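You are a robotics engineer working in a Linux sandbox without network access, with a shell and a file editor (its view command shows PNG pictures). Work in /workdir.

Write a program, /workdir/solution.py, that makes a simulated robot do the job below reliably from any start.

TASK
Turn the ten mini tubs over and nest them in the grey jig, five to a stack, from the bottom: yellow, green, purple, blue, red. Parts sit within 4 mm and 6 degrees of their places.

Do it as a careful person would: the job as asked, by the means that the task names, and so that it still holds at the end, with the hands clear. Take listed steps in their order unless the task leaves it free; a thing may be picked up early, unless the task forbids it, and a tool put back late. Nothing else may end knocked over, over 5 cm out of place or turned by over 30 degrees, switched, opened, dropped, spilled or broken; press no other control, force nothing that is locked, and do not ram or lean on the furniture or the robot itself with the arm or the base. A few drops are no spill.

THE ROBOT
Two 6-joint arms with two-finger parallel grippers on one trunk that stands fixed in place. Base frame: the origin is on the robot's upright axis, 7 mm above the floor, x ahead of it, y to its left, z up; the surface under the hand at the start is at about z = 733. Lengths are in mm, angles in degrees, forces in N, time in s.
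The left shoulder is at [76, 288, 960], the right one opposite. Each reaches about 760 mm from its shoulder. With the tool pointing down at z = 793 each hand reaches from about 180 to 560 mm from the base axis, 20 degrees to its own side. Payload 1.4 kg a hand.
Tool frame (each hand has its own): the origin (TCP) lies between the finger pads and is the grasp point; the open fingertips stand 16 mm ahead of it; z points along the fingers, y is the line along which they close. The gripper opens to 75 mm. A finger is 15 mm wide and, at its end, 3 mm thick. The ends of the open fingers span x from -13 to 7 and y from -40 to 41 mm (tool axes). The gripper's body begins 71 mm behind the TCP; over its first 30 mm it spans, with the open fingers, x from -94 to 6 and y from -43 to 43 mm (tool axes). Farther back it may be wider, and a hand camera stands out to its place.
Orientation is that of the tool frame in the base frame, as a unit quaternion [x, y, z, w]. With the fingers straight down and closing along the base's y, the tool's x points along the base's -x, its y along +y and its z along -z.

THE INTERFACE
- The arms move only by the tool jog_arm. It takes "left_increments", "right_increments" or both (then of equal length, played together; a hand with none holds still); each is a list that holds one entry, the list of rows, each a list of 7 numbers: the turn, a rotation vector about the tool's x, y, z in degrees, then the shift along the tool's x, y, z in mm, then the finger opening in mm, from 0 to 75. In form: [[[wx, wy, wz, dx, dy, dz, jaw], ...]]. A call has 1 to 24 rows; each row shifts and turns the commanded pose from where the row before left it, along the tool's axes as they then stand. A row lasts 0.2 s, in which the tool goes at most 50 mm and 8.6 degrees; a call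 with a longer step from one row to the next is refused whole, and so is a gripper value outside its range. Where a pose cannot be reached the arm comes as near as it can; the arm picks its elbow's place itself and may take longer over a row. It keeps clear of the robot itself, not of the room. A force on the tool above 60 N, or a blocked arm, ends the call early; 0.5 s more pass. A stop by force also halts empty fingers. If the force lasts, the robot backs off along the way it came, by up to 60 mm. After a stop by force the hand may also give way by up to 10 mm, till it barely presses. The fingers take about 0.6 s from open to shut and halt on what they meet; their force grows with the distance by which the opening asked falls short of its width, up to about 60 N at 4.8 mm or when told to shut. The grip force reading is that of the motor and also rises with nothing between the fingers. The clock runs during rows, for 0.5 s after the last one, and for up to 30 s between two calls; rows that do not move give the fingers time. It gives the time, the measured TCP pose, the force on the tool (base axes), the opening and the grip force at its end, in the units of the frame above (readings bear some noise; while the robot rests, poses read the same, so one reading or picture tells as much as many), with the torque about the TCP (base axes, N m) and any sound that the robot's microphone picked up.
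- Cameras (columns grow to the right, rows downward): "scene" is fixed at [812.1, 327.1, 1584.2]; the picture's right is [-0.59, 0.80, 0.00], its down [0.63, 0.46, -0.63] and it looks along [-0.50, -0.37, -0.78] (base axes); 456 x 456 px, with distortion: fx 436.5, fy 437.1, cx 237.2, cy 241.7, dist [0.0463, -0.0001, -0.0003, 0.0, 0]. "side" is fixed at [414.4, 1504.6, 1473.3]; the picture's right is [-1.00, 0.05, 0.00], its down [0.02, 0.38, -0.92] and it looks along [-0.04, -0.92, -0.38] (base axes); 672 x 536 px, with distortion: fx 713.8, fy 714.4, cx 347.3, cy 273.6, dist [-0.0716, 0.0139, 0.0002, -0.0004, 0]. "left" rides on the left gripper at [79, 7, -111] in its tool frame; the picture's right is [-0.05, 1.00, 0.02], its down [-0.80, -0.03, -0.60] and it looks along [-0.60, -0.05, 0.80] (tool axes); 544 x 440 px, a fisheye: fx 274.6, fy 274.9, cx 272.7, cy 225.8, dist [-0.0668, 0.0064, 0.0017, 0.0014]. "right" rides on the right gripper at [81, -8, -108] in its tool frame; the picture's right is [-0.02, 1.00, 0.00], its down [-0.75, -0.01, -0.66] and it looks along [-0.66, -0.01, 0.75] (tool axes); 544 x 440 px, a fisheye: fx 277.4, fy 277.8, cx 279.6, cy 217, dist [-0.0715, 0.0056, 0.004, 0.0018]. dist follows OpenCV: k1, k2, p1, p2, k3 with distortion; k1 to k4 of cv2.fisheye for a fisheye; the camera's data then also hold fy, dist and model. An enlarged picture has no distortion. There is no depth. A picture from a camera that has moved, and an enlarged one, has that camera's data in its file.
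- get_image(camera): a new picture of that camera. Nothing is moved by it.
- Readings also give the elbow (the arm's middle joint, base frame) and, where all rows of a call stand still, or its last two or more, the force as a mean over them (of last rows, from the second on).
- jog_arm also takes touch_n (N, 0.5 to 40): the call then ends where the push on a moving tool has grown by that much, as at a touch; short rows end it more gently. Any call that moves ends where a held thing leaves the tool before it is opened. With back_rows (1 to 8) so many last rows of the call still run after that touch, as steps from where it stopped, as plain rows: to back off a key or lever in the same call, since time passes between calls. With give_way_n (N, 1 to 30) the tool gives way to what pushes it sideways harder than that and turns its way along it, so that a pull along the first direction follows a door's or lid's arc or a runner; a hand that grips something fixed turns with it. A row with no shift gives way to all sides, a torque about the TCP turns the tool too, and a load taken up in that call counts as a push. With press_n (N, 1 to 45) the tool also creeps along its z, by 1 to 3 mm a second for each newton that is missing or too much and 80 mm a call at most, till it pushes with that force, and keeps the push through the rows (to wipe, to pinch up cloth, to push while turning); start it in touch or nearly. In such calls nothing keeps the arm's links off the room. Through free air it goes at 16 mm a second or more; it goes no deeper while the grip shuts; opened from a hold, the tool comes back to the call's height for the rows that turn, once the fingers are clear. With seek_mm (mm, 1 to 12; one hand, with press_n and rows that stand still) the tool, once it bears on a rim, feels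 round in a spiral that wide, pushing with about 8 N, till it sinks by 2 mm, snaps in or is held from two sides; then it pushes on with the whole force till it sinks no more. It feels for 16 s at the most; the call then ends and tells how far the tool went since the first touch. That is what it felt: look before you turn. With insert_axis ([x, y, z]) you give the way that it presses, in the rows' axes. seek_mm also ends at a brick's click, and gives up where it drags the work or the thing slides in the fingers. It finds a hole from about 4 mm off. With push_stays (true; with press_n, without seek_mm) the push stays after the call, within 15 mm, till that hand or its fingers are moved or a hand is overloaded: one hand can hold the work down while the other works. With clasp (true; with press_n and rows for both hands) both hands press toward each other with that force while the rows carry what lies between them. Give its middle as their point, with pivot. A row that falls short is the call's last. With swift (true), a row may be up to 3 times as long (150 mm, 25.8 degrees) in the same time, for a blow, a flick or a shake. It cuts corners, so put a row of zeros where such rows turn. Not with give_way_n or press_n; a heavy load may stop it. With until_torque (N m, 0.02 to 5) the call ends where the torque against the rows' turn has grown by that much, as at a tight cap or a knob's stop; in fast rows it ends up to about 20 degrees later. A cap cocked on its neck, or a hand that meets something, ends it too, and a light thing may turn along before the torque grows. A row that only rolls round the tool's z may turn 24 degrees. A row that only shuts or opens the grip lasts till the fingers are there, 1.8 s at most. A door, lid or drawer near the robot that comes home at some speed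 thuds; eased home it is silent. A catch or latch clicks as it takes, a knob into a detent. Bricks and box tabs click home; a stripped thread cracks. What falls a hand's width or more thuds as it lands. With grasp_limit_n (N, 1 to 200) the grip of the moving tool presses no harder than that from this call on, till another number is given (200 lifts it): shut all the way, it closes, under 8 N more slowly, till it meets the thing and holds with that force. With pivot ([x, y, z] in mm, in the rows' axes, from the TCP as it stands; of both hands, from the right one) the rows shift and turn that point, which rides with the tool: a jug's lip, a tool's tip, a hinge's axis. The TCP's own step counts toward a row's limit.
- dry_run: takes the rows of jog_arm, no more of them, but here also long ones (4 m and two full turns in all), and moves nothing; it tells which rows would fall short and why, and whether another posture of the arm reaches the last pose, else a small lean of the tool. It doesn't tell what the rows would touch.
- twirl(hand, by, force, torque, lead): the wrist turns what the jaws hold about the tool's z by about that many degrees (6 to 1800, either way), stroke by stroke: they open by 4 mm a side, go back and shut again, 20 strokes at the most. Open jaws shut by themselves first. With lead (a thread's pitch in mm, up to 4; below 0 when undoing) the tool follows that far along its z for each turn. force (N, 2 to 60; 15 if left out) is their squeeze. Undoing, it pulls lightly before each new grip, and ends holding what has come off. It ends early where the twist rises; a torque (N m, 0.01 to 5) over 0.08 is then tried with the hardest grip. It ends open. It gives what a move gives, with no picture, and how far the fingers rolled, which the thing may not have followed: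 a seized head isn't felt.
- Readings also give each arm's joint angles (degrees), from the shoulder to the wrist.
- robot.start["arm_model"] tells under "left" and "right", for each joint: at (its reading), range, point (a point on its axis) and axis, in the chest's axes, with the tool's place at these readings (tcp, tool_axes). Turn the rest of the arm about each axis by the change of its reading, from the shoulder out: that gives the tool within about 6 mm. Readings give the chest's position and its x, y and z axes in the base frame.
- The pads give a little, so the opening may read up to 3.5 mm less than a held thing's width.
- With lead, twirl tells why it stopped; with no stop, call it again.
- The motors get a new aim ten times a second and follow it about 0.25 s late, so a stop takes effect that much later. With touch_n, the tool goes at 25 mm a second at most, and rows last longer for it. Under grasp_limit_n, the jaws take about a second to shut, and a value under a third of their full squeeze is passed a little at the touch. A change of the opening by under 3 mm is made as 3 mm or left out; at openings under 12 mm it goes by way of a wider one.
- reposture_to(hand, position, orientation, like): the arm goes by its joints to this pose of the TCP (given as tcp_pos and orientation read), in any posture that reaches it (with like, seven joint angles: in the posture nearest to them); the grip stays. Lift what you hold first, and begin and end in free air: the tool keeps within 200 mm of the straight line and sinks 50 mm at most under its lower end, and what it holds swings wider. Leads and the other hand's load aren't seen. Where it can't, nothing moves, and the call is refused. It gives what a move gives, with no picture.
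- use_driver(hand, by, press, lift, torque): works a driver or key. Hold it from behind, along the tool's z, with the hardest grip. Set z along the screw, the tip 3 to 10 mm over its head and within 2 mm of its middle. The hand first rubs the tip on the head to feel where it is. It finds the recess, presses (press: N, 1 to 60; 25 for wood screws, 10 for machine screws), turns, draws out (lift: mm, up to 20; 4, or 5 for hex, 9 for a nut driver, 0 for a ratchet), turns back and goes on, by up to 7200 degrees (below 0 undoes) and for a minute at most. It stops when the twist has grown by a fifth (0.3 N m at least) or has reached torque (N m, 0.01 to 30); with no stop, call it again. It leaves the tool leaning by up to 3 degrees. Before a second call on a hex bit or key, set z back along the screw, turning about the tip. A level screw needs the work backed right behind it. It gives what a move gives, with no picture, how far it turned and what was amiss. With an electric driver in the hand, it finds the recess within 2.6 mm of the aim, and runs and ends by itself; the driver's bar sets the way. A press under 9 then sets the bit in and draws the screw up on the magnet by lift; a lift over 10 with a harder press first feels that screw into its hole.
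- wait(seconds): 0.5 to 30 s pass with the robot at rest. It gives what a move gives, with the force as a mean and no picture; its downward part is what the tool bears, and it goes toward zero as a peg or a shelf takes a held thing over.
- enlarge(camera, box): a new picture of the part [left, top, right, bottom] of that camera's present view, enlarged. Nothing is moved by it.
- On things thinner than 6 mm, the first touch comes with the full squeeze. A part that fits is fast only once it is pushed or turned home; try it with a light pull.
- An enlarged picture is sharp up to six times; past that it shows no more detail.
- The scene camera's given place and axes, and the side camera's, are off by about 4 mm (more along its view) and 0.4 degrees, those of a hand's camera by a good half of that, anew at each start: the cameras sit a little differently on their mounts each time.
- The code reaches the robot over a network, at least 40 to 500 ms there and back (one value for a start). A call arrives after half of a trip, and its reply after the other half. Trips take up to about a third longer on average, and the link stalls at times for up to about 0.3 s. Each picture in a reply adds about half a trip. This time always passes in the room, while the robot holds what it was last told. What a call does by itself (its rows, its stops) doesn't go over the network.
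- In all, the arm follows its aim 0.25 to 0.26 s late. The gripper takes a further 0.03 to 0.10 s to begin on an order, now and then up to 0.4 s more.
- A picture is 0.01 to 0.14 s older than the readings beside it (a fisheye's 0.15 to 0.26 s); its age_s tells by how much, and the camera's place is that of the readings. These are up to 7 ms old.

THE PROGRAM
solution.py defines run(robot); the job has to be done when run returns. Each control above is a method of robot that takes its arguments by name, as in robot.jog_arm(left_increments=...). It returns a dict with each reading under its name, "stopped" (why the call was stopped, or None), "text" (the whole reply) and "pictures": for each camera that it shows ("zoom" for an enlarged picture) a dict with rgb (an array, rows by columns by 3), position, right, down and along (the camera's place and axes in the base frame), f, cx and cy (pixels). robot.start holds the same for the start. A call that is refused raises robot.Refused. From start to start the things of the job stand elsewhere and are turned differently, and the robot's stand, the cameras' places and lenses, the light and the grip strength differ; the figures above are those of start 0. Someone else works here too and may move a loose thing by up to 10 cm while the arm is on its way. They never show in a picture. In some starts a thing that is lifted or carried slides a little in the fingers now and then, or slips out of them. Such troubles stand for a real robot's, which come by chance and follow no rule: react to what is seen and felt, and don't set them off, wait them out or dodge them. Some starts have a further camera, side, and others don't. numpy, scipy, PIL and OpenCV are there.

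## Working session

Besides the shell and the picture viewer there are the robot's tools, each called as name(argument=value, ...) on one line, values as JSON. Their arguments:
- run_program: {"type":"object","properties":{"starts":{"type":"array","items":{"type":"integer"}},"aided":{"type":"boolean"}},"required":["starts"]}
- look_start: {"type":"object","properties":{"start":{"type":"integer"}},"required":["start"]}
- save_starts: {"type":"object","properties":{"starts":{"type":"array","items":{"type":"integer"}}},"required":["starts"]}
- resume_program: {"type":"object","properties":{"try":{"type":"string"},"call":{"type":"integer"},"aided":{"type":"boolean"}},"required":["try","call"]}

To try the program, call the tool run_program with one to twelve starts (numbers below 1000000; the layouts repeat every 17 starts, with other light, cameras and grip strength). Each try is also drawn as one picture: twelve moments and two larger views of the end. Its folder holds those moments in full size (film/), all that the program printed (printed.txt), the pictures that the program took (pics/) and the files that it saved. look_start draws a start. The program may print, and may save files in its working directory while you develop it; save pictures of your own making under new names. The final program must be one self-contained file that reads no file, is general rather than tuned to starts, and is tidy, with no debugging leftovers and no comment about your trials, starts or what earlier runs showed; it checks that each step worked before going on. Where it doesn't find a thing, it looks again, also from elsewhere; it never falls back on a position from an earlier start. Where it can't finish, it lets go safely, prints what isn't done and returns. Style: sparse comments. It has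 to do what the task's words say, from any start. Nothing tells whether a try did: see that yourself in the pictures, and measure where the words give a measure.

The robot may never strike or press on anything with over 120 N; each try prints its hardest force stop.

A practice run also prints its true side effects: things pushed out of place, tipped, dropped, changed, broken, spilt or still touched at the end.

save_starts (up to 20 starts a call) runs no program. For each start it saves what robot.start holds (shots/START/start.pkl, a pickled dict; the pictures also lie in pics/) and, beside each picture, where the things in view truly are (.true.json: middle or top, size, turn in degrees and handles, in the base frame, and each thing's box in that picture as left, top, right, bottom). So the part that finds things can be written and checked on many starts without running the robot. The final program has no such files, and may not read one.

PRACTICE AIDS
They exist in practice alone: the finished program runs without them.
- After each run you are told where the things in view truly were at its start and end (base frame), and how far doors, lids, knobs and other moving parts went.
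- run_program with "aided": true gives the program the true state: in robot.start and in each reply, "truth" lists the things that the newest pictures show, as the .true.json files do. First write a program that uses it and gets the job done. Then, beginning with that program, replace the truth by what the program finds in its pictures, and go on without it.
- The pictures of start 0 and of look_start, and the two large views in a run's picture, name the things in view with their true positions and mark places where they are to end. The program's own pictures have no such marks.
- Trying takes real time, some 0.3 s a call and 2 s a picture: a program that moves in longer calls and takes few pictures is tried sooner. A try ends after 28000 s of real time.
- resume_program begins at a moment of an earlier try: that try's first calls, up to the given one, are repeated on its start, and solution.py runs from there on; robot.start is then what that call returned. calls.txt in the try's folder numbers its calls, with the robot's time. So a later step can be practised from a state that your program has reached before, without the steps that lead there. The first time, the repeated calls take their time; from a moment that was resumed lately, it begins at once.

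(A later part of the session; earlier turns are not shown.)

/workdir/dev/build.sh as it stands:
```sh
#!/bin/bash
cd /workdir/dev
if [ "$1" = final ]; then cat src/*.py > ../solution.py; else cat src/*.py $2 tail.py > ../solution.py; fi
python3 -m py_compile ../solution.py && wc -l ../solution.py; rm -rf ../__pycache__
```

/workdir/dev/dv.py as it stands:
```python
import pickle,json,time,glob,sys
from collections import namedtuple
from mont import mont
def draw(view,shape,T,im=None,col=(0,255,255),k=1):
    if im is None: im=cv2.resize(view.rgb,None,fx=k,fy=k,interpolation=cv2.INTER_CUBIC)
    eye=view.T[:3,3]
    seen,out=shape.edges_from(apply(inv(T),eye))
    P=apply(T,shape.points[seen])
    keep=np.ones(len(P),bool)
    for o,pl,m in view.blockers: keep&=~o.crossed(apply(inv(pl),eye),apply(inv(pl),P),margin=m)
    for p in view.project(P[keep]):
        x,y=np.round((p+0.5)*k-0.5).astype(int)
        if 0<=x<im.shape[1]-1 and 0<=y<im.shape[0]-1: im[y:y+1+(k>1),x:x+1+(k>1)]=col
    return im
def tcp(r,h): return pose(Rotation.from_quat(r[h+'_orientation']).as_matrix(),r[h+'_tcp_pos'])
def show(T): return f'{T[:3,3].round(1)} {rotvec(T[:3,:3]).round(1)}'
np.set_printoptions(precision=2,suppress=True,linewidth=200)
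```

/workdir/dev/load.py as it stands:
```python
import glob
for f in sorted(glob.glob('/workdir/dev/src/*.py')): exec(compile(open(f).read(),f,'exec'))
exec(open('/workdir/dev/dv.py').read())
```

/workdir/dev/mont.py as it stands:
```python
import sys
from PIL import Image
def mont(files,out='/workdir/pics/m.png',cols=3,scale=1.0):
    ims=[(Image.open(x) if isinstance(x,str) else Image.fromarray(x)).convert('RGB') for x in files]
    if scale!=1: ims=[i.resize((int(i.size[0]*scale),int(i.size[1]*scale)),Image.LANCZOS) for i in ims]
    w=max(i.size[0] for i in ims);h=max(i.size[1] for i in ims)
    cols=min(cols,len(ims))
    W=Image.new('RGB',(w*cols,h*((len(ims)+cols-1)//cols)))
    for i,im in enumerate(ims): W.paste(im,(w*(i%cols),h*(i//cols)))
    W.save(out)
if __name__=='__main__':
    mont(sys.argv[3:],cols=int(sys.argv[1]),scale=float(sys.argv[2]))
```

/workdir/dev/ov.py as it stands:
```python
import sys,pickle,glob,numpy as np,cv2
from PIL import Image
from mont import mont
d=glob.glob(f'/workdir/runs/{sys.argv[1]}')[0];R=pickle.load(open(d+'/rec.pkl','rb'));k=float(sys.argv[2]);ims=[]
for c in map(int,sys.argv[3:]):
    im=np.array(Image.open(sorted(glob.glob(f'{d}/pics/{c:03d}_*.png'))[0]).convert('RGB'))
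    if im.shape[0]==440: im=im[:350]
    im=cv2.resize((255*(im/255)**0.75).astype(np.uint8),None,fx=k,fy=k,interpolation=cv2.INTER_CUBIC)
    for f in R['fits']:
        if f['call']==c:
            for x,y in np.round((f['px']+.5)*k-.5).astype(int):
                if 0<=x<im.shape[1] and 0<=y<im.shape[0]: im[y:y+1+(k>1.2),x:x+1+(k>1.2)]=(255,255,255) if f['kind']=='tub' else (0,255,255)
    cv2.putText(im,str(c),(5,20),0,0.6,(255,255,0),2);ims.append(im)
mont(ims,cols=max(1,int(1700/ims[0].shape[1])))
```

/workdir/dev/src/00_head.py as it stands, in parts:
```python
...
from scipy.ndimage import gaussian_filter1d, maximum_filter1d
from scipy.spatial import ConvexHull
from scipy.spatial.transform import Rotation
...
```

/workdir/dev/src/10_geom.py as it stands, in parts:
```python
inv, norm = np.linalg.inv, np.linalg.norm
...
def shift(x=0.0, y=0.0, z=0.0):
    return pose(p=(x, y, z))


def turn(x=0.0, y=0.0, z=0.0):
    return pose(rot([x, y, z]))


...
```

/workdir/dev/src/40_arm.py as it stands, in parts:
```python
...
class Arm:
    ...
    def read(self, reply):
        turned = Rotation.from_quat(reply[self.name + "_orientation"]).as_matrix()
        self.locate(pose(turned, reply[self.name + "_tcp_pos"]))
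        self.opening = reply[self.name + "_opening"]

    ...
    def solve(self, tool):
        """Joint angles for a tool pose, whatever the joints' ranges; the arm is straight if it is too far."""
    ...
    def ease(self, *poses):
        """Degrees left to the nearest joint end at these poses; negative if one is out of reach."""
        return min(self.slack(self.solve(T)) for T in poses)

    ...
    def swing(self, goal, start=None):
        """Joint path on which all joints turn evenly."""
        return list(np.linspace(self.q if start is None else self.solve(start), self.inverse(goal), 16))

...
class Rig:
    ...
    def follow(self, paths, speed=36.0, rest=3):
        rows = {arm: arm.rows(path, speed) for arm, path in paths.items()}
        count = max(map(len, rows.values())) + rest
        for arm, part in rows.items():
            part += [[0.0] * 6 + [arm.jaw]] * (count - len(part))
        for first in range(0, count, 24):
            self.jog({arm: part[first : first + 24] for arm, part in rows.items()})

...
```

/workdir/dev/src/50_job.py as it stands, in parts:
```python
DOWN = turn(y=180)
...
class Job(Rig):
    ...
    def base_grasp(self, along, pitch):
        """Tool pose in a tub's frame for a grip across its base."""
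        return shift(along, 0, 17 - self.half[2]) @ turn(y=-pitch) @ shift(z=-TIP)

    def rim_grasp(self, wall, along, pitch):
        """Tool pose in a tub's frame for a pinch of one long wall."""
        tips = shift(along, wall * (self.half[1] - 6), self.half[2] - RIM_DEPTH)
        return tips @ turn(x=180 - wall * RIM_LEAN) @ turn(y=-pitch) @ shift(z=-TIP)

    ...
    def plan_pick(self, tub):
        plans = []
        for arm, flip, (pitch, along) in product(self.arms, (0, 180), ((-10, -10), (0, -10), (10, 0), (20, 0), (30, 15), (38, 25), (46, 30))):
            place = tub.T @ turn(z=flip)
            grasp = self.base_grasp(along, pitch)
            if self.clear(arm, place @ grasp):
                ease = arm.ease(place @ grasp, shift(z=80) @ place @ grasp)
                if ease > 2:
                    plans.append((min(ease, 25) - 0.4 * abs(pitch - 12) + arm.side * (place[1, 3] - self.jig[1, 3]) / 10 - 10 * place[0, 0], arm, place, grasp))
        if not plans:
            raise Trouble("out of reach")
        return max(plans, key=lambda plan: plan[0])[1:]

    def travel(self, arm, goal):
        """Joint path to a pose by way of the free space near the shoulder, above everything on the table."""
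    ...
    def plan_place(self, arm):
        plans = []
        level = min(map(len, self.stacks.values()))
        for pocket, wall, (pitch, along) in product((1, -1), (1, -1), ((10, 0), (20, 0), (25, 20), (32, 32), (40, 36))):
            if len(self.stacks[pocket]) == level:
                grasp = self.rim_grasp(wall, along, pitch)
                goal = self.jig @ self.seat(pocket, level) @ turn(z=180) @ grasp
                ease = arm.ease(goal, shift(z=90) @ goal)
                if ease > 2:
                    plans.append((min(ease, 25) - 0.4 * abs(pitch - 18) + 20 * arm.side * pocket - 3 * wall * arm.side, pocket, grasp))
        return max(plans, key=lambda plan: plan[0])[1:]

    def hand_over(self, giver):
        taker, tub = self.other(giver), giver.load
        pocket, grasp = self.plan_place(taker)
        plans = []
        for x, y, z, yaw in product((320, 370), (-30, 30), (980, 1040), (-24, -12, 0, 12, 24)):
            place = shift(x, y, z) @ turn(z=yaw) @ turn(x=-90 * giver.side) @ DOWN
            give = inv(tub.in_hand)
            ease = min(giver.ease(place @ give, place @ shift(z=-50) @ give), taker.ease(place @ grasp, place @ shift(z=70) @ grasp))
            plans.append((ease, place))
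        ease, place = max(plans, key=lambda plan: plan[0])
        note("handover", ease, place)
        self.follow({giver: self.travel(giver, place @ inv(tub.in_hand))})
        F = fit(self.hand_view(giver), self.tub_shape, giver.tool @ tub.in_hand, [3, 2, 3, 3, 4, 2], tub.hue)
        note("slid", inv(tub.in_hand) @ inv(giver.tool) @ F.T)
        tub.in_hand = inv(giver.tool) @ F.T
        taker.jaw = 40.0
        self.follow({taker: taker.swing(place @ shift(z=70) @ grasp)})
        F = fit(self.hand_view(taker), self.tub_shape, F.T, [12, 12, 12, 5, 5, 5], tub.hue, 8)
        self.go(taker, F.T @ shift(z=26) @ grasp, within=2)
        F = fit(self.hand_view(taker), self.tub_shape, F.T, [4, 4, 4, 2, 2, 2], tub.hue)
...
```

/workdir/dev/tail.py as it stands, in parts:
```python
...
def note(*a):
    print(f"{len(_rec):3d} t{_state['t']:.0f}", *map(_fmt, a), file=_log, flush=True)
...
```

View /workdir/start0/pics/000_scene.png

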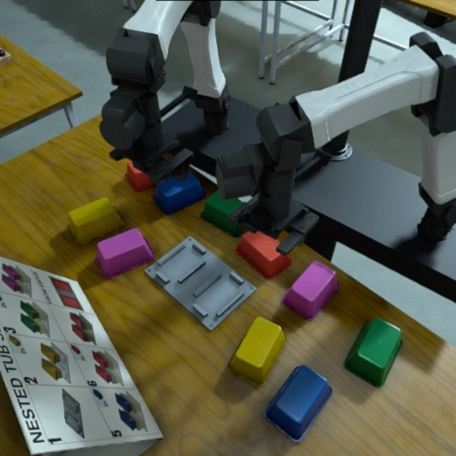

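```bash
cd /workdir && ls runs; cat runs/009_start1/log.txt; ls runs/009_start1 runs/009_start1/pics; python3 -c "
import pickle,numpy as np
s=pickle.load(open('shots/1/start.pkl','rb'))
for k,v in s['arm_model']['left'].items(): print(k,v)
"; nproc; free -g
```

```text
002_start0
003_start0
004_start4
005_start4
006_start4
007_start4
007_start6
007_start7
008_start1
009_start1
  2 t3 scale 1.033 jig [557.3 -18.6 740.7][-0.1 0.0 -2.5] 
    purple [426.8 215.9 763.5] 
    blue [402.6 -267.6 764.2] 
    red [421.1 54.8 764.4] 
    green [401.7 -104.7 763.6] 
    yellow [620.9 170.8 766.2] 
    red [433.0 -388.3 763.7] 
    purple [612.0 -205.7 765.2] 
    yellow [642.4 -340.7 764.1] 
    blue [606.2 342.1 762.2] 
    green [446.9 373.3 762.6]
  2 t3 ===== yellow
  5 t33      fit pick tub 0.636 0.753 1 [-1.1 -1.4 -15.2][-2.3 -0.4 2.1]
  8 t37      fit pick tub 0.574 0.659 1 [-0.6 -2.9 0.4][-0.2 0.8 0.1]
 13 t44      fit pick tub 0.56 0.663 0.936 [0.3 -3.6 0.5][0.3 0.6 -0.6]
 13 t44 picked 63.6 [1.4 -2.5 3.3][0.4 0.6 -0.7]
 14 t46 handover -1 [320.0 -30.0 980.0][-24.2 -114.0 114.0]
 16 t52      fit hand_over tub 0.479 0.643 0.941 [-1.3 -0.6 0.9][-0.7 -0.2 0.8]
 16 t52 slid [-1.3 -0.6 0.9][-0.7 -0.2 0.8]
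 16 t52 Traceback (most recent call last):
  File "solution.py", line 793, in run
    try: _run(_Spy(robot))
         ~~~~^^^^^^^^^^^^^
  File "solution.py", line 753, in run
    job.place(*job.hand_over(job.pick(tub)))
               ~~~~~~~~~~~~~^^^^^^^^^^^^^^^
  File "solution.py", line 693, in hand_over
    self.follow({taker: taker.swing(place @ shift(z=70) @ grasp)})
                        ~~~~~~~~~~~^^^^^^^^^^^^^^^^^^^^^^^^^^^^^
  File "solution.py", line 477, in swing
    raise Trouble(f"the {self.name} hand cannot reach its goal")
<run_path>.Trouble: the right hand cannot reach its goal

runs/009_start1:
calls.txt
film
film.png
log.txt
pics
printed.txt
rec.pkl
solution.py

runs/009_start1/pics:
000_left.json
000_left.png
000_right.json
000_right.png
000_scene.json
000_scene.png
000_side.json
000_side.png
002_scene.json
002_scene.png
006_left.json
006_left.png
010_left.json
010_left.png
016_left.json
016_left.png
021_left.json
021_left.png
at [18.53, 16.64, 0.0, 88.97, 73.58, 89.27, 18.11]
range [[-148.0, 173.0], [-88.0, 118.0], [0.0, 0.0], [2.0, 175.0], [-88.0, 88.0], [2.0, 178.0], [-118.0, 118.0]]
point [[60.0, 300.0, -40.9], [79.0, 293.6, 0.0], [79.0, 293.6, 0.0], [150.6, 269.6, 252.9], [389.7, 189.5, 244.8], [428.1, 176.6, 171.4], [391.0, 188.6, 135.5]]
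axis [[0.0, 0.0, -1.0], [0.3179, 0.9481, 0.0], [0.0, 0.0, 0.0], [0.3179, 0.9481, 0.0], [0.3179, 0.9481, 0.0], [0.948, -0.3178, 0.0142], [-0.0094, 0.0167, 0.9998]]
slides [False, False, False, False, False, False, False]
tcp [348.2, 186.7, 4.1]
tool_axes [[-0.9999, 0.0074, -0.0095], [0.0076, 0.9998, -0.0166], [0.0094, -0.0167, -0.9998]]
2
               total        used        free      shared  buff/cache   available
Mem:               3           0           3           0           0           3
Swap:              0           0           0
```

View /workdir/runs/009_start1/film.png

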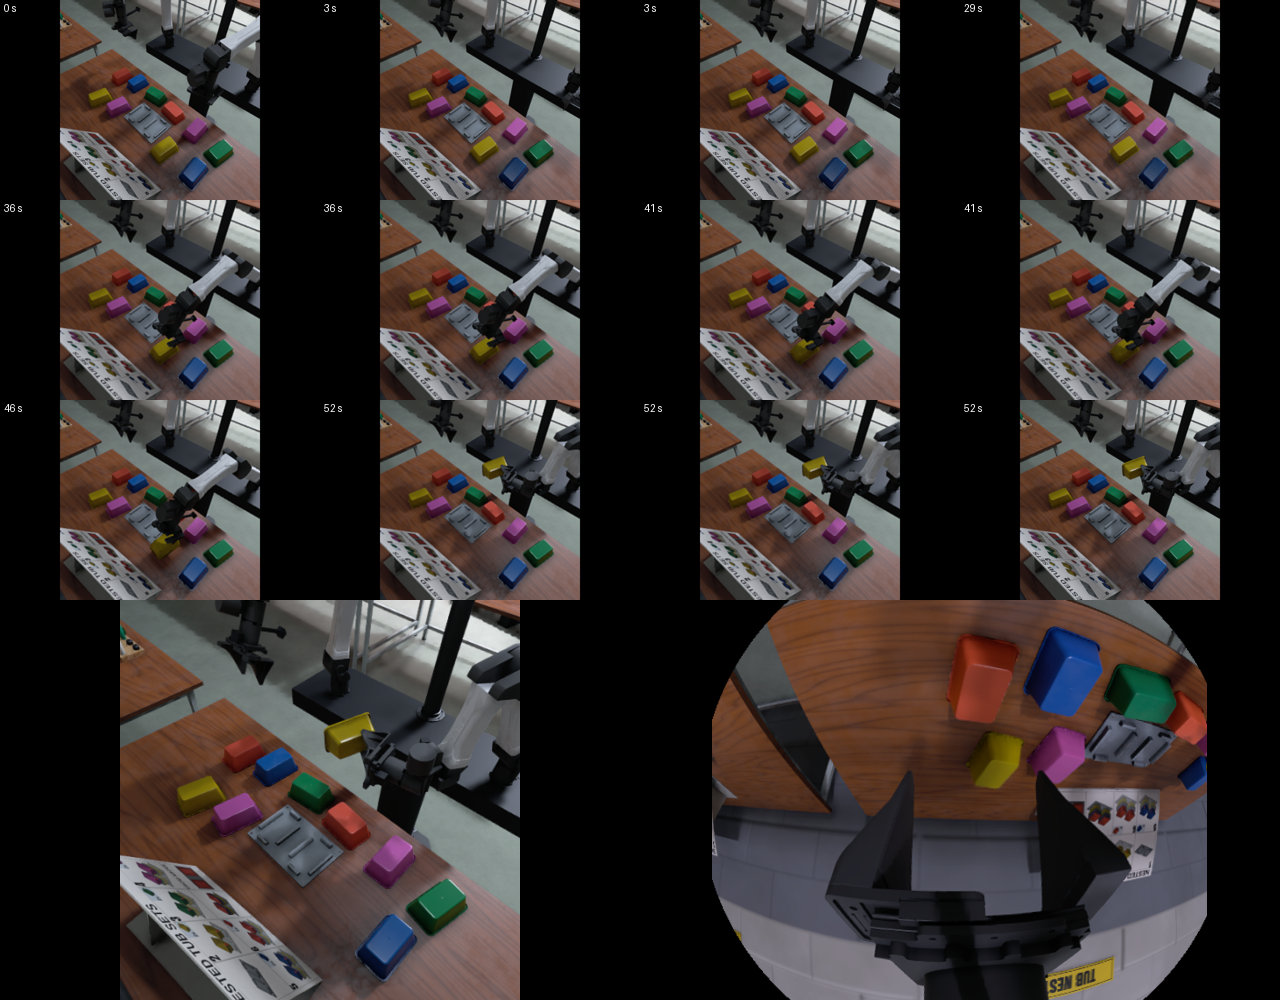

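```bash
cd /workdir/dev && cat > t11.py <<'E'
exec(open('load.py').read())
from scipy.optimize import minimize
class R: start=pickle.load(open('../shots/1/start.pkl','rb'))
j=Job(R);L,Rt=j.arms
def P(v): return shift(*v[:3])@turn(z=v[3])@turn(x=v[4])@turn(y=v[5])@turn(x=-90)@DOWN
for wall in (1,-1):
 for (pa,aa),(pb,ab) in (((-10,-10),(0,0)),((-10,-10),(20,0)),((10,0),(10,0)),((20,0),(20,0)),((46,30),(10,0)),((46,30),(40,36)),((0,0),(40,36))):
  give=j.base_grasp(aa,pa);grasp=j.rim_grasp(wall,ab,pb)
  c=np.array([380,0,1020,0,0,0.]);s=np.array([50,50,50,15,10,30.])
  def e(u):
    p=P(c+s*u);return min(L.ease(p@give,p@shift(z=-40)@give),Rt.ease(p@grasp,p@shift(z=60)@grasp))
  t=time.time()
  r=minimize(lambda u:-e(u)+1.0*(u@u),np.zeros(6),method='Nelder-Mead',options=dict(initial_simplex=np.r_[np.zeros((1,6)),np.eye(6)],maxfev=300))
  p=P(c+s*r.x)
  print(wall,pa,pb,(c+s*r.x).round(),round(e(r.x)),L.solve(p@give).round(),Rt.solve(p@grasp).round(),Rt.solve(p@shift(z=60)@grasp).round(),round(time.time()-t,2))
E
python3 t11.py
```

```text
1 -10 0 [ 313.   29. 1048.   -4.   -3.  -51.] 1 [ 16.   3. 117.  13.   7.  -2.] [ 22.  17. 132. -70.  19.  50.] [ 13.  16. 137. -85.  10.  61.] 0.09
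1 -10 20 [ 354.  -12. 1117.   10.   -7.   -7.] 10 [ 19.  13. 123. -64.  20.  99.] [ 15.  10. 135. -67.  24.  96.] [  5.  11. 134. -76.  14. 104.] 0.09
1 10 10 [ 374.   41. 1073.    6.   -5.    4.] 9 [ 11.   9. 140. -69.  27. 103.] [ 22.  25. 128. -71.  28. 102.] [ 13.  23. 131. -77.  18. 107.] 0.09
1 20 20 [ 335.    2. 1083.    5.   -6.    2.] 16 [ 24.  -5. 151. -63.  49.  98.] [ 20.   7. 147. -69.  35.  97.] [  8.   4. 149. -70.  23. 100.] 0.09
1 46 10 [ 400.    8. 1098.   -6.   -7.   -3.] 19 [ 26.  -8. 151. -61.  67.  95.] [ 17.  16. 131. -64.  33.  93.] [  8.  12. 135. -67.  23.  97.] 0.09
1 46 40 [ 424.    5. 1092.    2.   -6.   -0.] 20 [ 30.  -7. 148. -56.  78.  95.] [ 25.   3. 149. -65.  63.  94.] [ 13.  -2. 152. -64.  51.  95.] 0.09
1 0 40 [ 380.  -20. 1076.   10.   -3.    3.] 15 [ 20.  15. 129. -61.  30.  99.] [ 19.  -1. 158. -71.  50.  99.] [  5.  -2. 158. -71.  36. 101.] 0.09
-1 -10 0 [ 372.    5. 1034.   15.  -10.  -37.] 13 [ 16.  14. 133. -66.  24.  60.] [21. 14. 92. 41. 21. -4.] [ 12.  21.  78.  72.  18. -29.] 0.09
-1 -10 20 [ 375.  -25. 1032.   12.   -2.    3.] 12 [ 20.  26. 125. -68.  22.  99.] [ 14.   5. 115.   0.  25.  60.] [  4.   8. 108.  22.  17.  42.] 0.09
-1 10 10 [ 347.   -2. 1049.   -0.   -2.   -1.] 18 [ 19.  11. 139. -65.  29.  94.] [ 19.  -4. 123.  -6.  32.  67.] [  8.  -6. 122.   7.  22.  56.] 0.09
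-1 20 20 [ 357.   -0. 1043.   -1.    1.   -2.] 27 [ 20.   5. 143. -58.  39.  88.] [ 21.  -8. 134. -25.  43.  76.] [  9. -12. 137. -20.  32.  72.] 0.09
-1 46 10 [ 426.   18. 1081.  -16.    6.   -6.] 34 [ 16.  -2. 138. -46.  46.  81.] [ 21.   2. 123. -31.  48.  81.] [ 12.  -5. 131. -32.  39.  80.] 0.09
-1 46 40 [ 459.  -13. 1085.    0.    5.   -5.] 33 [ 28.  -1. 137. -46.  74.  83.] [ 21.  -7. 133. -36.  61.  83.] [  9. -10. 137. -36.  49.  83.] 0.09
-1 0 40 [ 361.  -11. 1036.   16.    0.   -3.] 26 [ 21.   9. 140. -58.  37.  87.] [ 20. -16. 145. -31.  45.  76.] [  6. -16. 144. -28.  31.  72.] 0.09
```

```bash
cd /workdir/dev && python3 - <<'E'
s=open('src/50_job.py').read()
a=s.index("        plans = []\n        for x, y, z, yaw in product((320, 370)")
b=s.index("        self.follow({giver: self.travel(giver, place @ inv(tub.in_hand))})")
s=s[:a]+"        place = self.meeting(giver, inv(tub.in_hand), taker, grasp)\n"+s[b:]
s=s.replace('''    def hand_over(self, giver):''','''    def meeting(self, giver, give, taker, take):
        """A tub's pose between the hands that leaves both wrists room to adjust."""
        def place(u):
            x, y, z, yaw, tilt, roll = np.array([420, 0, 1060, 0, 0, 0]) + u * [50, 50, 50, 15, 10, 20]
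            return shift(x, y * giver.side, z) @ turn(z=yaw * giver.side) @ turn(y=roll) @ turn(x=(tilt - 90) * giver.side) @ DOWN

        def cost(u):
            T = place(u)
            ease = min(giver.ease(T @ give, T @ shift(z=-30) @ give) + 5, taker.ease(*(T @ shift(z=50) @ turn(x=a) @ take for a in (-5, 5))))
            return u @ u - min(ease, 14)

        best = minimize(cost, np.zeros(6), method="Nelder-Mead", options={"initial_simplex": np.eye(7, 6), "maxfev": 400})
        note("meeting", best.x, best.x @ best.x - best.fun)
        return place(best.x)

    def hand_over(self, giver):''')
s=s.replace("((10, 0), (20, 0), (25, 20), (32, 32), (40, 36))","((20, 20), (26, 26), (32, 32), (40, 36))")
s=s.replace("taker.swing(place @ shift(z=70) @ grasp)","taker.swing(place @ shift(z=60) @ grasp)")
open('src/50_job.py','w').write(s)
s=open('src/00_head.py').read()
s=s.replace("from scipy.spatial import","from scipy.optimize import minimize\nfrom scipy.spatial import")
open('src/00_head.py','w').write(s)
E
./build.sh
```

```text
810 ../solution.py
```

run_program(starts=[1])

```text
start 1: the program ran to its end; ended at 420 s after 238 calls; force stops 0; side effects: none; picture: runs/010_start1/film.png
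truly, at the start (base frame, mm): 
truly, at the end (base frame, mm):
```

```bash
cd /workdir; d=$(ls -d runs/* | tail -1); echo $d; tail -n +12 $d/log.txt
```

```text
runs/010_start1
  2 t3 ===== yellow
  5 t34      fit pick tub 0.592 0.695 1 [-2.7 -1.0 -14.9][-2.5 0.9 1.9]
  7 t36      fit pick tub 0.602 0.67 1 [0.4 -2.1 -0.1][-0.3 0.0 -0.4]
 11 t42      fit pick tub 0.478 0.615 0.95 [1.5 -2.9 -0.1][0.1 -0.7 -0.3]
 11 t42 picked 65.5 [0.8 -2.7 -2.1][0.2 -0.9 -0.3]
 12 t44 meeting [0.0 0.2 0.3 -0.2 -0.9 0.2] 14
 15 t50      fit hand_over tub 0.492 0.767 0.944 [-1.7 -0.5 7.5][-0.1 -0.2 0.6]
 15 t50 slid [-1.7 -0.5 7.5][-0.1 -0.2 0.6]
 17 t55      fit hand_over tub 0.405 0.675 0.804 [-11.5 8.3 -9.7][-0.2 -2.2 -6.7]
 20 t59      fit hand_over tub 0.415 0.699 0.898 [-2.2 -0.9 1.4][0.0 0.4 -0.0]
 24 t64      fit hand_over tub 0.401 0.705 0.865 [0.2 0.2 1.0][-0.1 0.1 0.3]
 24 t64 before pinch [0.4 1.8 0.8][-0.1 0.0 0.1]
 26 t68      fit hand_over tub 0.373 0.684 0.641 [0.3 -2.6 0.4][0.3 -0.2 -0.0]
 26 t68 pinched 6.2 [0.8 -2.4 1.0][-0.1 -0.2 0.2]
 29 t74      fit hand_over tub 0.388 0.703 0.641 [-0.3 0.1 -0.1][0.1 0.2 -0.2]
 29 t74 taken 6.2 [0.5 -2.3 1.0][0.1 -0.0 -0.0]
 31 t79      fit place tub 0.435 0.615 0.646 [0.1 -0.2 -0.1][-0.5 -0.0 0.1]
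 31 t79      fit place jig 0.555 0.718 0.635 [4.7 4.2 12.1][0.8 1.4 -1.2]
 31 t79 over seat [10.6 3.9 34.4][0.6 0.3 0.7]
 35 t84      fit place tub 0.436 0.609 0.656 [-0.8 -1.6 -1.6][-0.6 -0.4 1.1]
 35 t84      fit place jig 0.58 0.744 0.663 [1.3 -1.4 2.1][0.1 -0.0 -0.4]
 35 t84 over seat [-2.8 -2.4 14.8][-0.6 0.0 1.3]
 39 t89      fit place tub 0.428 0.597 0.655 [-0.1 -0.2 -0.1][-0.0 0.0 0.3]
 39 t89      fit place jig 0.6 0.768 0.649 [-0.6 1.4 -0.3][-0.1 -0.1 0.3]
 39 t89 over seat [-0.8 1.6 16.7][-0.1 -0.1 -0.2]
 41 t91      fit place tub 0.443 0.612 0.652 [-0.3 -0.3 -0.2][-0.0 0.1 0.2]
 41 t91      fit place jig 0.614 0.766 0.589 [-0.3 0.0 -1.1][-0.2 0.1 0.1]
 41 t91 over seat [1.6 2.2 7.8][-0.2 0.0 -0.1]
 44 t95      fit place tub 0.362 0.578 0.943 [1.3 3.2 4.2][13.1 -0.2 -2.4]
 44 t95      fit place jig 0.555 0.703 0.717 [-0.6 0.2 1.1][0.4 0.0 -0.1]
 44 t95 RESULT 0 [0.6 3.1 3.6][13.5 -0.2 -2.3]
 44 t95 ===== yellow
 47 t100      fit pick tub 0.547 0.666 1 [-4.8 6.7 -4.7][-1.2 1.1 3.3]
 50 t104      fit pick tub 0.555 0.739 1 [0.3 2.1 -1.0][0.3 1.0 -0.6]
 53 t109      fit pick tub 0.427 0.766 0.966 [-0.6 1.3 -0.7][-0.1 -0.2 0.1]
 53 t109 picked 65.5 [-1.2 1.3 0.1][-0.3 -0.2 -0.1]
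 54 t111 meeting [-0.0 0.4 0.1 -0.2 -0.9 0.3] 14
 57 t117      fit hand_over tub 0.45 0.792 0.961 [-1.2 -0.2 0.6][0.5 -0.1 0.6]
 57 t117 slid [-1.2 -0.2 0.6][0.5 -0.1 0.6]
 59 t122      fit hand_over tub 0.374 0.58 0.997 [12.0 5.7 -8.3][-0.4 -0.5 -6.2]
 62 t126      fit hand_over tub 0.367 0.604 0.912 [-1.7 3.8 1.9][0.6 1.1 -0.8]
 64 t129      fit hand_over tub 0.358 0.634 0.877 [1.4 1.0 1.3][0.4 -0.3 -0.6]
 64 t129 before pinch [1.0 1.4 0.7][0.6 -0.3 -0.5]
 66 t132      fit hand_over tub 0.343 0.605 0.643 [0.7 4.3 -0.3][-0.2 -0.2 -0.7]
 66 t132 pinched 6.5 [3.1 5.2 1.3][0.3 -0.7 -1.0]
 69 t138      fit hand_over tub 0.374 0.645 0.659 [-0.3 -0.5 0.2][-0.3 0.2 0.5]
 69 t138 taken 6.5 [2.9 4.7 1.4][0.1 -0.4 -0.5]
 71 t143      fit place tub 0.297 0.536 0.659 [1.4 -0.7 1.2][-0.3 0.6 0.2]
 71 t143      fit place jig 0.49 0.648 0.545 [-1.1 -0.5 18.2][2.0 -3.2 -2.2]
 71 t143 over seat [6.3 -3.6 26.6][1.7 -3.8 2.9]
 74 t147      fit place tub 0.298 0.597 0.648 [0.9 -1.7 0.9][-0.6 0.2 0.7]
 74 t147      fit place jig 0.488 0.631 0.576 [-1.2 -0.8 -1.1][0.0 0.2 -0.0]
 74 t147 over seat [0.8 -2.4 18.6][-0.8 0.3 0.7]
 78 t152      fit place tub 0.294 0.608 0.644 [0.1 -0.2 -0.1][-0.0 -0.1 0.2]
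 78 t152      fit place jig 0.507 0.653 0.562 [1.1 1.1 0.3][-0.0 0.9 0.1]
 78 t152 over seat [-0.2 2.9 17.9][0.0 1.1 -0.1]
 80 t154      fit place tub 0.267 0.477 0.653 [-3.3 3.0 -2.3][0.9 -0.1 -0.8]
 80 t154      fit place jig 0.489 0.631 0.503 [0.3 0.4 0.3][-0.2 -0.7 0.1]
 80 t154 over seat [-3.8 2.4 -0.1][0.6 -0.8 -0.8]
 83 t159      fit place tub 0.299 0.504 0.939 [-3.9 -0.6 -2.1][0.8 0.1 0.3]
 83 t159      fit place jig 0.548 0.687 0.474 [1.2 1.5 1.1][-0.1 0.8 -0.1]
 83 t159 RESULT 0 [-2.3 0.9 -3.0][0.7 0.9 0.4]
 83 t159 ===== green
 86 t167      fit pick tub 0.582 0.788 1 [-0.8 -3.5 -8.0][-2.7 -0.6 0.9]
 88 t170      fit pick tub 0.635 0.85 1 [0.1 -0.3 -0.4][1.1 -0.2 0.6]
 91 t174      fit pick tub 0.658 0.819 0.938 [-0.5 1.6 -0.1][-0.2 0.2 0.2]
 91 t174 picked 65.5 [-0.7 1.0 -0.4][-0.1 0.2 0.2]
 92 t176 meeting [0.6 0.4 0.5 0.5 -0.9 -0.0] 12.76
 95 t183      fit hand_over tub 0.465 0.823 0.901 [-0.6 0.4 0.7][-0.2 -0.1 0.5]
 95 t183 slid [-0.6 0.4 0.7][-0.2 -0.1 0.5]
 97 t188      fit hand_over tub 0.452 0.568 1 [11.3 4.8 -12.5][-1.0 0.7 -6.8]
100 t192      fit hand_over tub 0.472 0.601 0.912 [-1.8 5.1 1.9][0.6 1.3 -0.4]
103 t196      fit hand_over tub 0.426 0.63 0.872 [0.3 -0.9 2.6][0.1 -0.0 0.4]
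103 t196 before pinch [-0.2 -0.1 1.7][0.1 -0.0 0.3]
105 t200      fit hand_over tub 0.421 0.596 0.61 [0.2 1.4 0.6][-0.8 -0.2 1.5]
105 t200 pinched 6.5 [0.6 2.2 2.6][-0.7 -0.2 1.5]
108 t206      fit hand_over tub 0.439 0.59 0.594 [-1.2 1.0 -0.1][-1.8 0.2 1.6]
108 t206 taken 6.5 [-0.7 3.1 2.5][-2.5 -0.0 3.1]
110 t211      fit place tub 0.489 0.617 0.654 [-0.0 1.9 -1.1][2.5 -0.4 -3.4]
110 t211      fit place jig 0.476 0.606 0.455 [-0.4 1.1 17.6][2.2 -1.5 -2.6]
110 t211 over seat [0.2 -0.7 62.9][5.0 -2.2 -0.3]
114 t216      fit place tub 0.466 0.641 0.617 [2.3 -2.7 1.9][-0.9 0.4 1.3]
114 t216      fit place jig 0.522 0.646 0.489 [0.8 2.4 1.0][0.1 0.2 0.4]
114 t216 over seat [3.4 -0.8 54.3][-0.9 0.3 1.1]
117 t219      fit place tub 0.47 0.635 0.623 [0.3 -0.3 0.2][-0.0 -0.0 0.1]
117 t219      fit place jig 0.501 0.63 0.512 [-1.4 -1.8 -0.8][-0.3 -0.1 -0.3]
117 t219 over seat [0.4 -2.3 54.1][-0.5 -0.4 0.3]
119 t222      fit place tub 0.363 0.507 0.613 [1.0 -1.3 0.9][-0.4 0.3 0.3]
119 t222      fit place jig 0.553 0.69 0.494 [-0.4 -1.0 -0.9][-0.1 -0.4 0.2]
119 t222 over seat [0.6 -2.3 14.5][-0.6 -0.6 0.0]
122 t227      fit place tub 0.411 0.533 0.916 [-3.1 -0.8 2.2][0.7 -0.1 0.1]
122 t227      fit place jig 0.498 0.625 0.444 [1.8 2.1 2.1][-0.1 0.2 -0.2]
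122 t227 RESULT 1 [-1.0 1.3 0.2][0.7 0.0 0.2]
122 t227 ===== green
125 t232      fit pick tub 0.578 0.774 1 [-7.1 1.3 -13.9][-2.4 0.8 2.5]
128 t236      fit pick tub 0.642 0.824 1 [0.1 -0.9 -0.4][0.6 -0.5 0.5]
133 t243      fit pick tub 0.609 0.781 0.884 [-0.1 -3.4 -0.6][0.3 -0.9 -0.3]
133 t243 picked 64.3 [-2.1 -3.2 -1.4][0.1 -1.2 -0.3]
134 t245 meeting [0.0 0.2 0.6 0.5 -0.9 0.0] 12.7
137 t252      fit hand_over tub 0.601 0.851 0.885 [1.0 -0.0 1.5][-0.3 -0.3 -0.2]
137 t252 slid [1.0 -0.0 1.5][-0.3 -0.3 -0.2]
139 t257      fit hand_over tub 0.526 0.656 0.901 [-11.5 5.6 -10.4][-1.4 -0.6 -6.7]
142 t261      fit hand_over tub 0.557 0.719 0.906 [-2.3 -0.0 2.7][-0.2 0.7 0.1]
145 t264      fit hand_over tub 0.47 0.732 0.878 [0.7 -0.8 0.7][-0.0 -0.0 0.3]
145 t264 before pinch [1.3 -2.5 0.8][-0.2 -0.1 0.9]
147 t268      fit hand_over tub 0.461 0.705 0.61 [0.2 -0.9 0.2][0.5 -0.1 -0.3]
147 t268 pinched 6.2 [1.0 -1.4 0.8][0.4 -0.3 -0.3]
150 t274      fit hand_over tub 0.467 0.713 0.619 [-1.2 -0.9 -0.4][-0.3 0.2 0.3]
150 t274 taken 6.2 [-0.2 -2.3 0.3][0.1 -0.1 -0.0]
152 t279      fit place tub 0.402 0.612 0.642 [-1.0 -1.4 -1.6][-0.4 -0.5 1.1]
152 t279      fit place jig 0.576 0.717 0.369 [4.4 4.5 13.4][1.2 -1.2 -1.6]
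152 t279 over seat [0.3 2.1 70.3][0.7 -1.8 2.2]
154 t282      fit place tub 0.385 0.633 0.647 [0.4 -0.6 0.2][-0.3 -0.1 0.3]
154 t282      fit place jig 0.594 0.755 0.479 [0.1 0.1 -0.7][-0.4 2.3 0.1]
154 t282 over seat [5.4 -0.1 54.3][-0.1 1.6 0.8]
156 t284      fit place tub 0.4 0.65 0.651 [0.4 0.2 0.2][0.1 -0.0 -0.0]
156 t284      fit place jig 0.572 0.725 0.49 [0.4 -1.8 -0.5][0.1 0.4 -0.2]
156 t284 over seat [1.4 -1.8 55.1][-0.1 0.9 0.2]
158 t287      fit place tub 0.34 0.575 0.616 [2.3 2.8 1.5][0.8 -0.0 -1.5]
158 t287      fit place jig 0.629 0.788 0.472 [0.9 -0.6 -0.7][-0.0 0.1 0.1]
158 t287 over seat [0.6 -1.5 24.8][0.4 0.7 -1.3]
161 t291      fit place tub 0.477 0.601 0.899 [-1.0 -0.8 3.8][0.8 -0.1 0.2]
161 t291      fit place jig 0.562 0.708 0.446 [-0.4 0.5 2.6][0.1 -0.2 -0.1]
161 t291 RESULT 1 [-1.7 -0.3 1.3][0.9 -0.3 0.2]
161 t291 ===== purple
164 t298      fit pick tub 0.52 0.668 1 [-6.6 -2.6 -18.8][-2.3 -0.6 3.2]
167 t302      fit pick tub 0.599 0.755 1 [0.6 -1.6 0.4][1.4 -0.8 0.2]
170 t306      fit pick tub 0.602 0.774 0.87 [2.2 -0.6 1.9][-0.1 0.1 -1.2]
170 t306 picked 62.4 [1.7 -2.5 2.0][0.4 0.1 -1.5]
171 t308 meeting [0.0 -0.4 0.6 0.7 -1.1 0.2] 14
173 t314      fit hand_over tub 0.54 0.786 0.869 [-3.6 -0.3 10.3][-1.2 -2.4 1.4]
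173 t314 slid [-3.6 -0.3 10.3][-1.2 -2.4 1.4]
175 t319      fit hand_over tub 0.352 0.683 0.802 [-8.8 7.3 -7.2][-2.3 -0.1 -6.5]
177 t321      fit hand_over tub 0.364 0.697 0.907 [-4.1 -1.8 0.4][0.2 0.5 -0.0]
180 t325      fit hand_over tub 0.348 0.677 0.879 [-0.1 0.7 1.2][-0.1 0.2 0.0]
180 t325 before pinch [1.3 -0.9 0.7][-0.2 -0.4 0.2]
182 t329      fit hand_over tub 0.329 0.661 0.616 [0.1 -0.2 1.0][0.3 0.0 -0.6]
182 t329 pinched 7 [2.2 -1.2 1.4][0.2 -0.4 -0.4]
185 t335      fit hand_over tub 0.331 0.679 0.633 [-1.3 -0.9 -0.5][-0.3 0.2 0.6]
185 t335 taken 7 [1.0 -2.4 1.0][-0.1 -0.2 0.2]
187 t340      fit place tub 0.356 0.674 0.621 [1.1 1.0 -0.3][0.6 -0.5 -0.0]
187 t340      fit place jig 0.57 0.714 0.361 [3.3 4.5 14.4][1.2 -2.2 -1.6]
187 t340 over seat [-0.2 3.4 72.3][1.5 -2.7 0.8]
191 t345      fit place tub 0.365 0.679 0.62 [0.2 -0.1 0.6][-0.7 -0.1 -0.1]
191 t345      fit place jig 0.57 0.717 0.437 [1.5 0.5 0.9][-0.1 1.1 0.0]
191 t345 over seat [4.5 0.9 52.8][-0.6 0.9 -0.2]
194 t349      fit place tub 0.37 0.685 0.636 [-0.0 -0.1 -0.3][-0.4 -0.1 1.1]
194 t349      fit place jig 0.562 0.718 0.502 [-0.9 -0.4 -1.8][-0.4 0.7 0.2]
194 t349 over seat [1.5 0.2 53.7][-0.6 0.3 0.7]
196 t352      fit place tub 0.304 0.558 0.644 [0.8 -0.5 0.7][-0.1 0.2 -0.4]
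196 t352      fit place jig 0.644 0.813 0.479 [0.2 0.1 -2.0][0.0 1.7 -0.0]
196 t352 over seat [0.8 0.2 17.8][0.0 2.2 -0.3]
199 t356      fit place tub 0.348 0.566 0.919 [0.3 -0.2 7.9][-0.6 -0.2 -0.3]
199 t356      fit place jig 0.579 0.723 0.448 [-0.2 -0.1 2.2][0.1 -0.1 -0.1]
199 t356 RESULT 2 [-0.1 -0.4 5.8][-0.5 -0.3 -0.2]
199 t356 ===== purple
202 t361      fit pick tub 0.576 0.721 1 [-3.6 2.8 -7.0][-0.8 2.6 0.6]
206 t366      fit pick tub 0.586 0.726 1 [0.0 1.5 0.1][-0.1 -0.6 -0.1]
210 t372      fit pick tub 0.521 0.755 0.983 [-1.2 1.2 0.7][0.3 -0.3 -0.8]
210 t372 picked 66 [-1.0 1.6 -0.7][0.2 -0.1 -0.8]
211 t374 meeting [0.2 0.2 0.3 -0.1 -0.8 0.2] 14
213 t379      fit hand_over tub 0.46 0.777 0.966 [-1.7 0.0 1.3][0.5 0.4 0.6]
213 t379 slid [-1.7 0.0 1.3][0.5 0.4 0.6]
215 t384      fit hand_over tub 0.459 0.584 0.99 [11.1 5.8 -9.0][-0.7 -0.5 -6.4]
218 t388      fit hand_over tub 0.438 0.644 0.906 [-0.6 4.8 2.5][1.1 0.9 -0.8]
220 t391      fit hand_over tub 0.412 0.641 0.88 [0.7 -0.2 0.9][0.0 -0.3 -0.2]
220 t391 before pinch [0.9 0.8 0.4][0.1 -0.2 -0.5]
222 t394      fit hand_over tub 0.383 0.618 0.658 [0.9 4.8 -0.4][-0.6 -0.1 -0.5]
222 t394 pinched 6.5 [2.4 4.6 0.7][-0.5 -0.5 -0.9]
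225 t400      fit hand_over tub 0.402 0.646 0.659 [-0.4 -0.2 0.1][0.0 0.2 0.4]
225 t400 taken 6.5 [1.9 4.4 0.9][-0.5 -0.3 -0.5]
227 t405      fit place tub 0.412 0.524 0.664 [2.6 -0.2 0.7][0.3 -0.3 -0.3]
227 t405      fit place jig 0.483 0.617 0.45 [-1.3 1.3 17.6][2.2 -1.4 -2.5]
227 t405 over seat [2.9 -4.2 64.2][2.9 -1.9 3.0]
231 t410      fit place tub 0.422 0.598 0.644 [1.2 -2.2 1.4][-0.8 0.5 1.3]
231 t410      fit place jig 0.502 0.625 0.463 [0.7 -0.4 0.8][-0.1 -0.0 0.1]
231 t410 over seat [0.3 -1.9 56.9][-0.8 0.6 1.4]
233 t412      fit place tub 0.42 0.591 0.641 [0.1 -0.1 0.3][-0.0 0.2 -0.0]
233 t412      fit place jig 0.5 0.627 0.479 [0.6 2.1 -0.8][-0.2 0.2 0.1]
233 t412 over seat [0.1 0.4 54.6][-0.8 0.6 0.1]
235 t415      fit place tub 0.337 0.487 0.643 [-0.1 0.1 0.1][0.1 0.1 -0.3]
235 t415      fit place jig 0.557 0.694 0.51 [-0.8 -1.8 -0.7][-0.4 -0.6 -0.1]
235 t415 over seat [0.1 -1.2 15.6][-0.3 -0.7 -0.6]
238 t420      fit place tub 0.395 0.508 0.924 [-1.5 -0.4 7.8][1.2 -0.1 0.4]
238 t420      fit place jig 0.503 0.629 0.432 [1.6 1.8 2.6][0.1 0.0 -0.0]
238 t420 RESULT 2 [0.3 1.3 5.1][1.3 -0.0 0.4]
```

View /workdir/runs/010_start1/film.png

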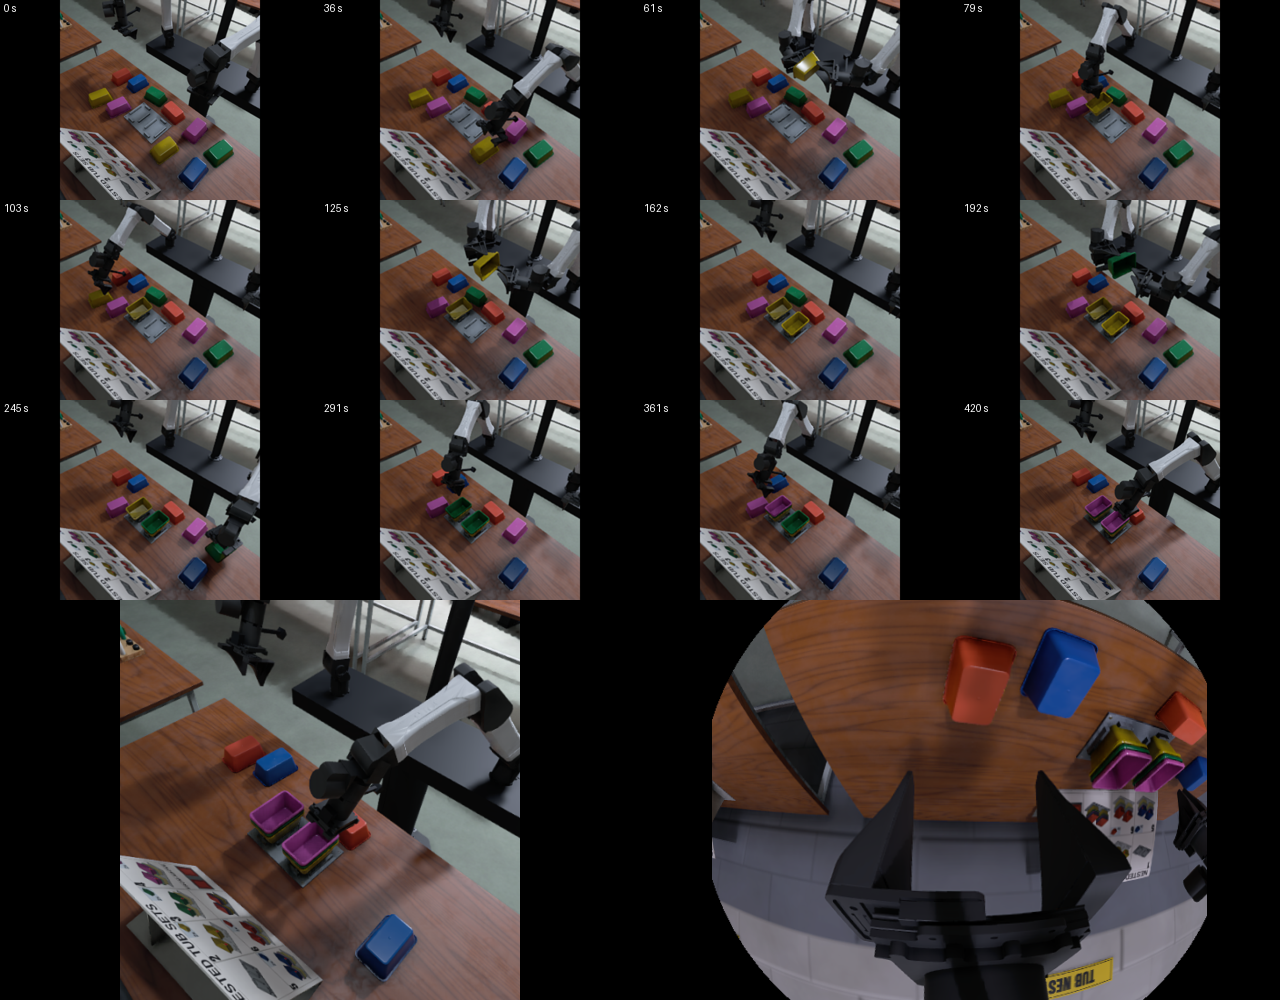

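```bash
cd /workdir/dev; python3 ov.py 010_start1 1 11 15 17 20 24 26 29 31 39 41 44 80 83 119 122
```

```text
Traceback (most recent call last):
  File "/workdir/dev/ov.py", line 6, in <module>
    im=np.array(Image.open(sorted(glob.glob(f'{d}/pics/{c:03d}_*.png'))[0]).convert('RGB'))
                           ~~~~~~~~~~~~~~~~~~~~~~~~~~~~~~~~~~~~~~~~~~~~^^^
IndexError: list index out of range
```

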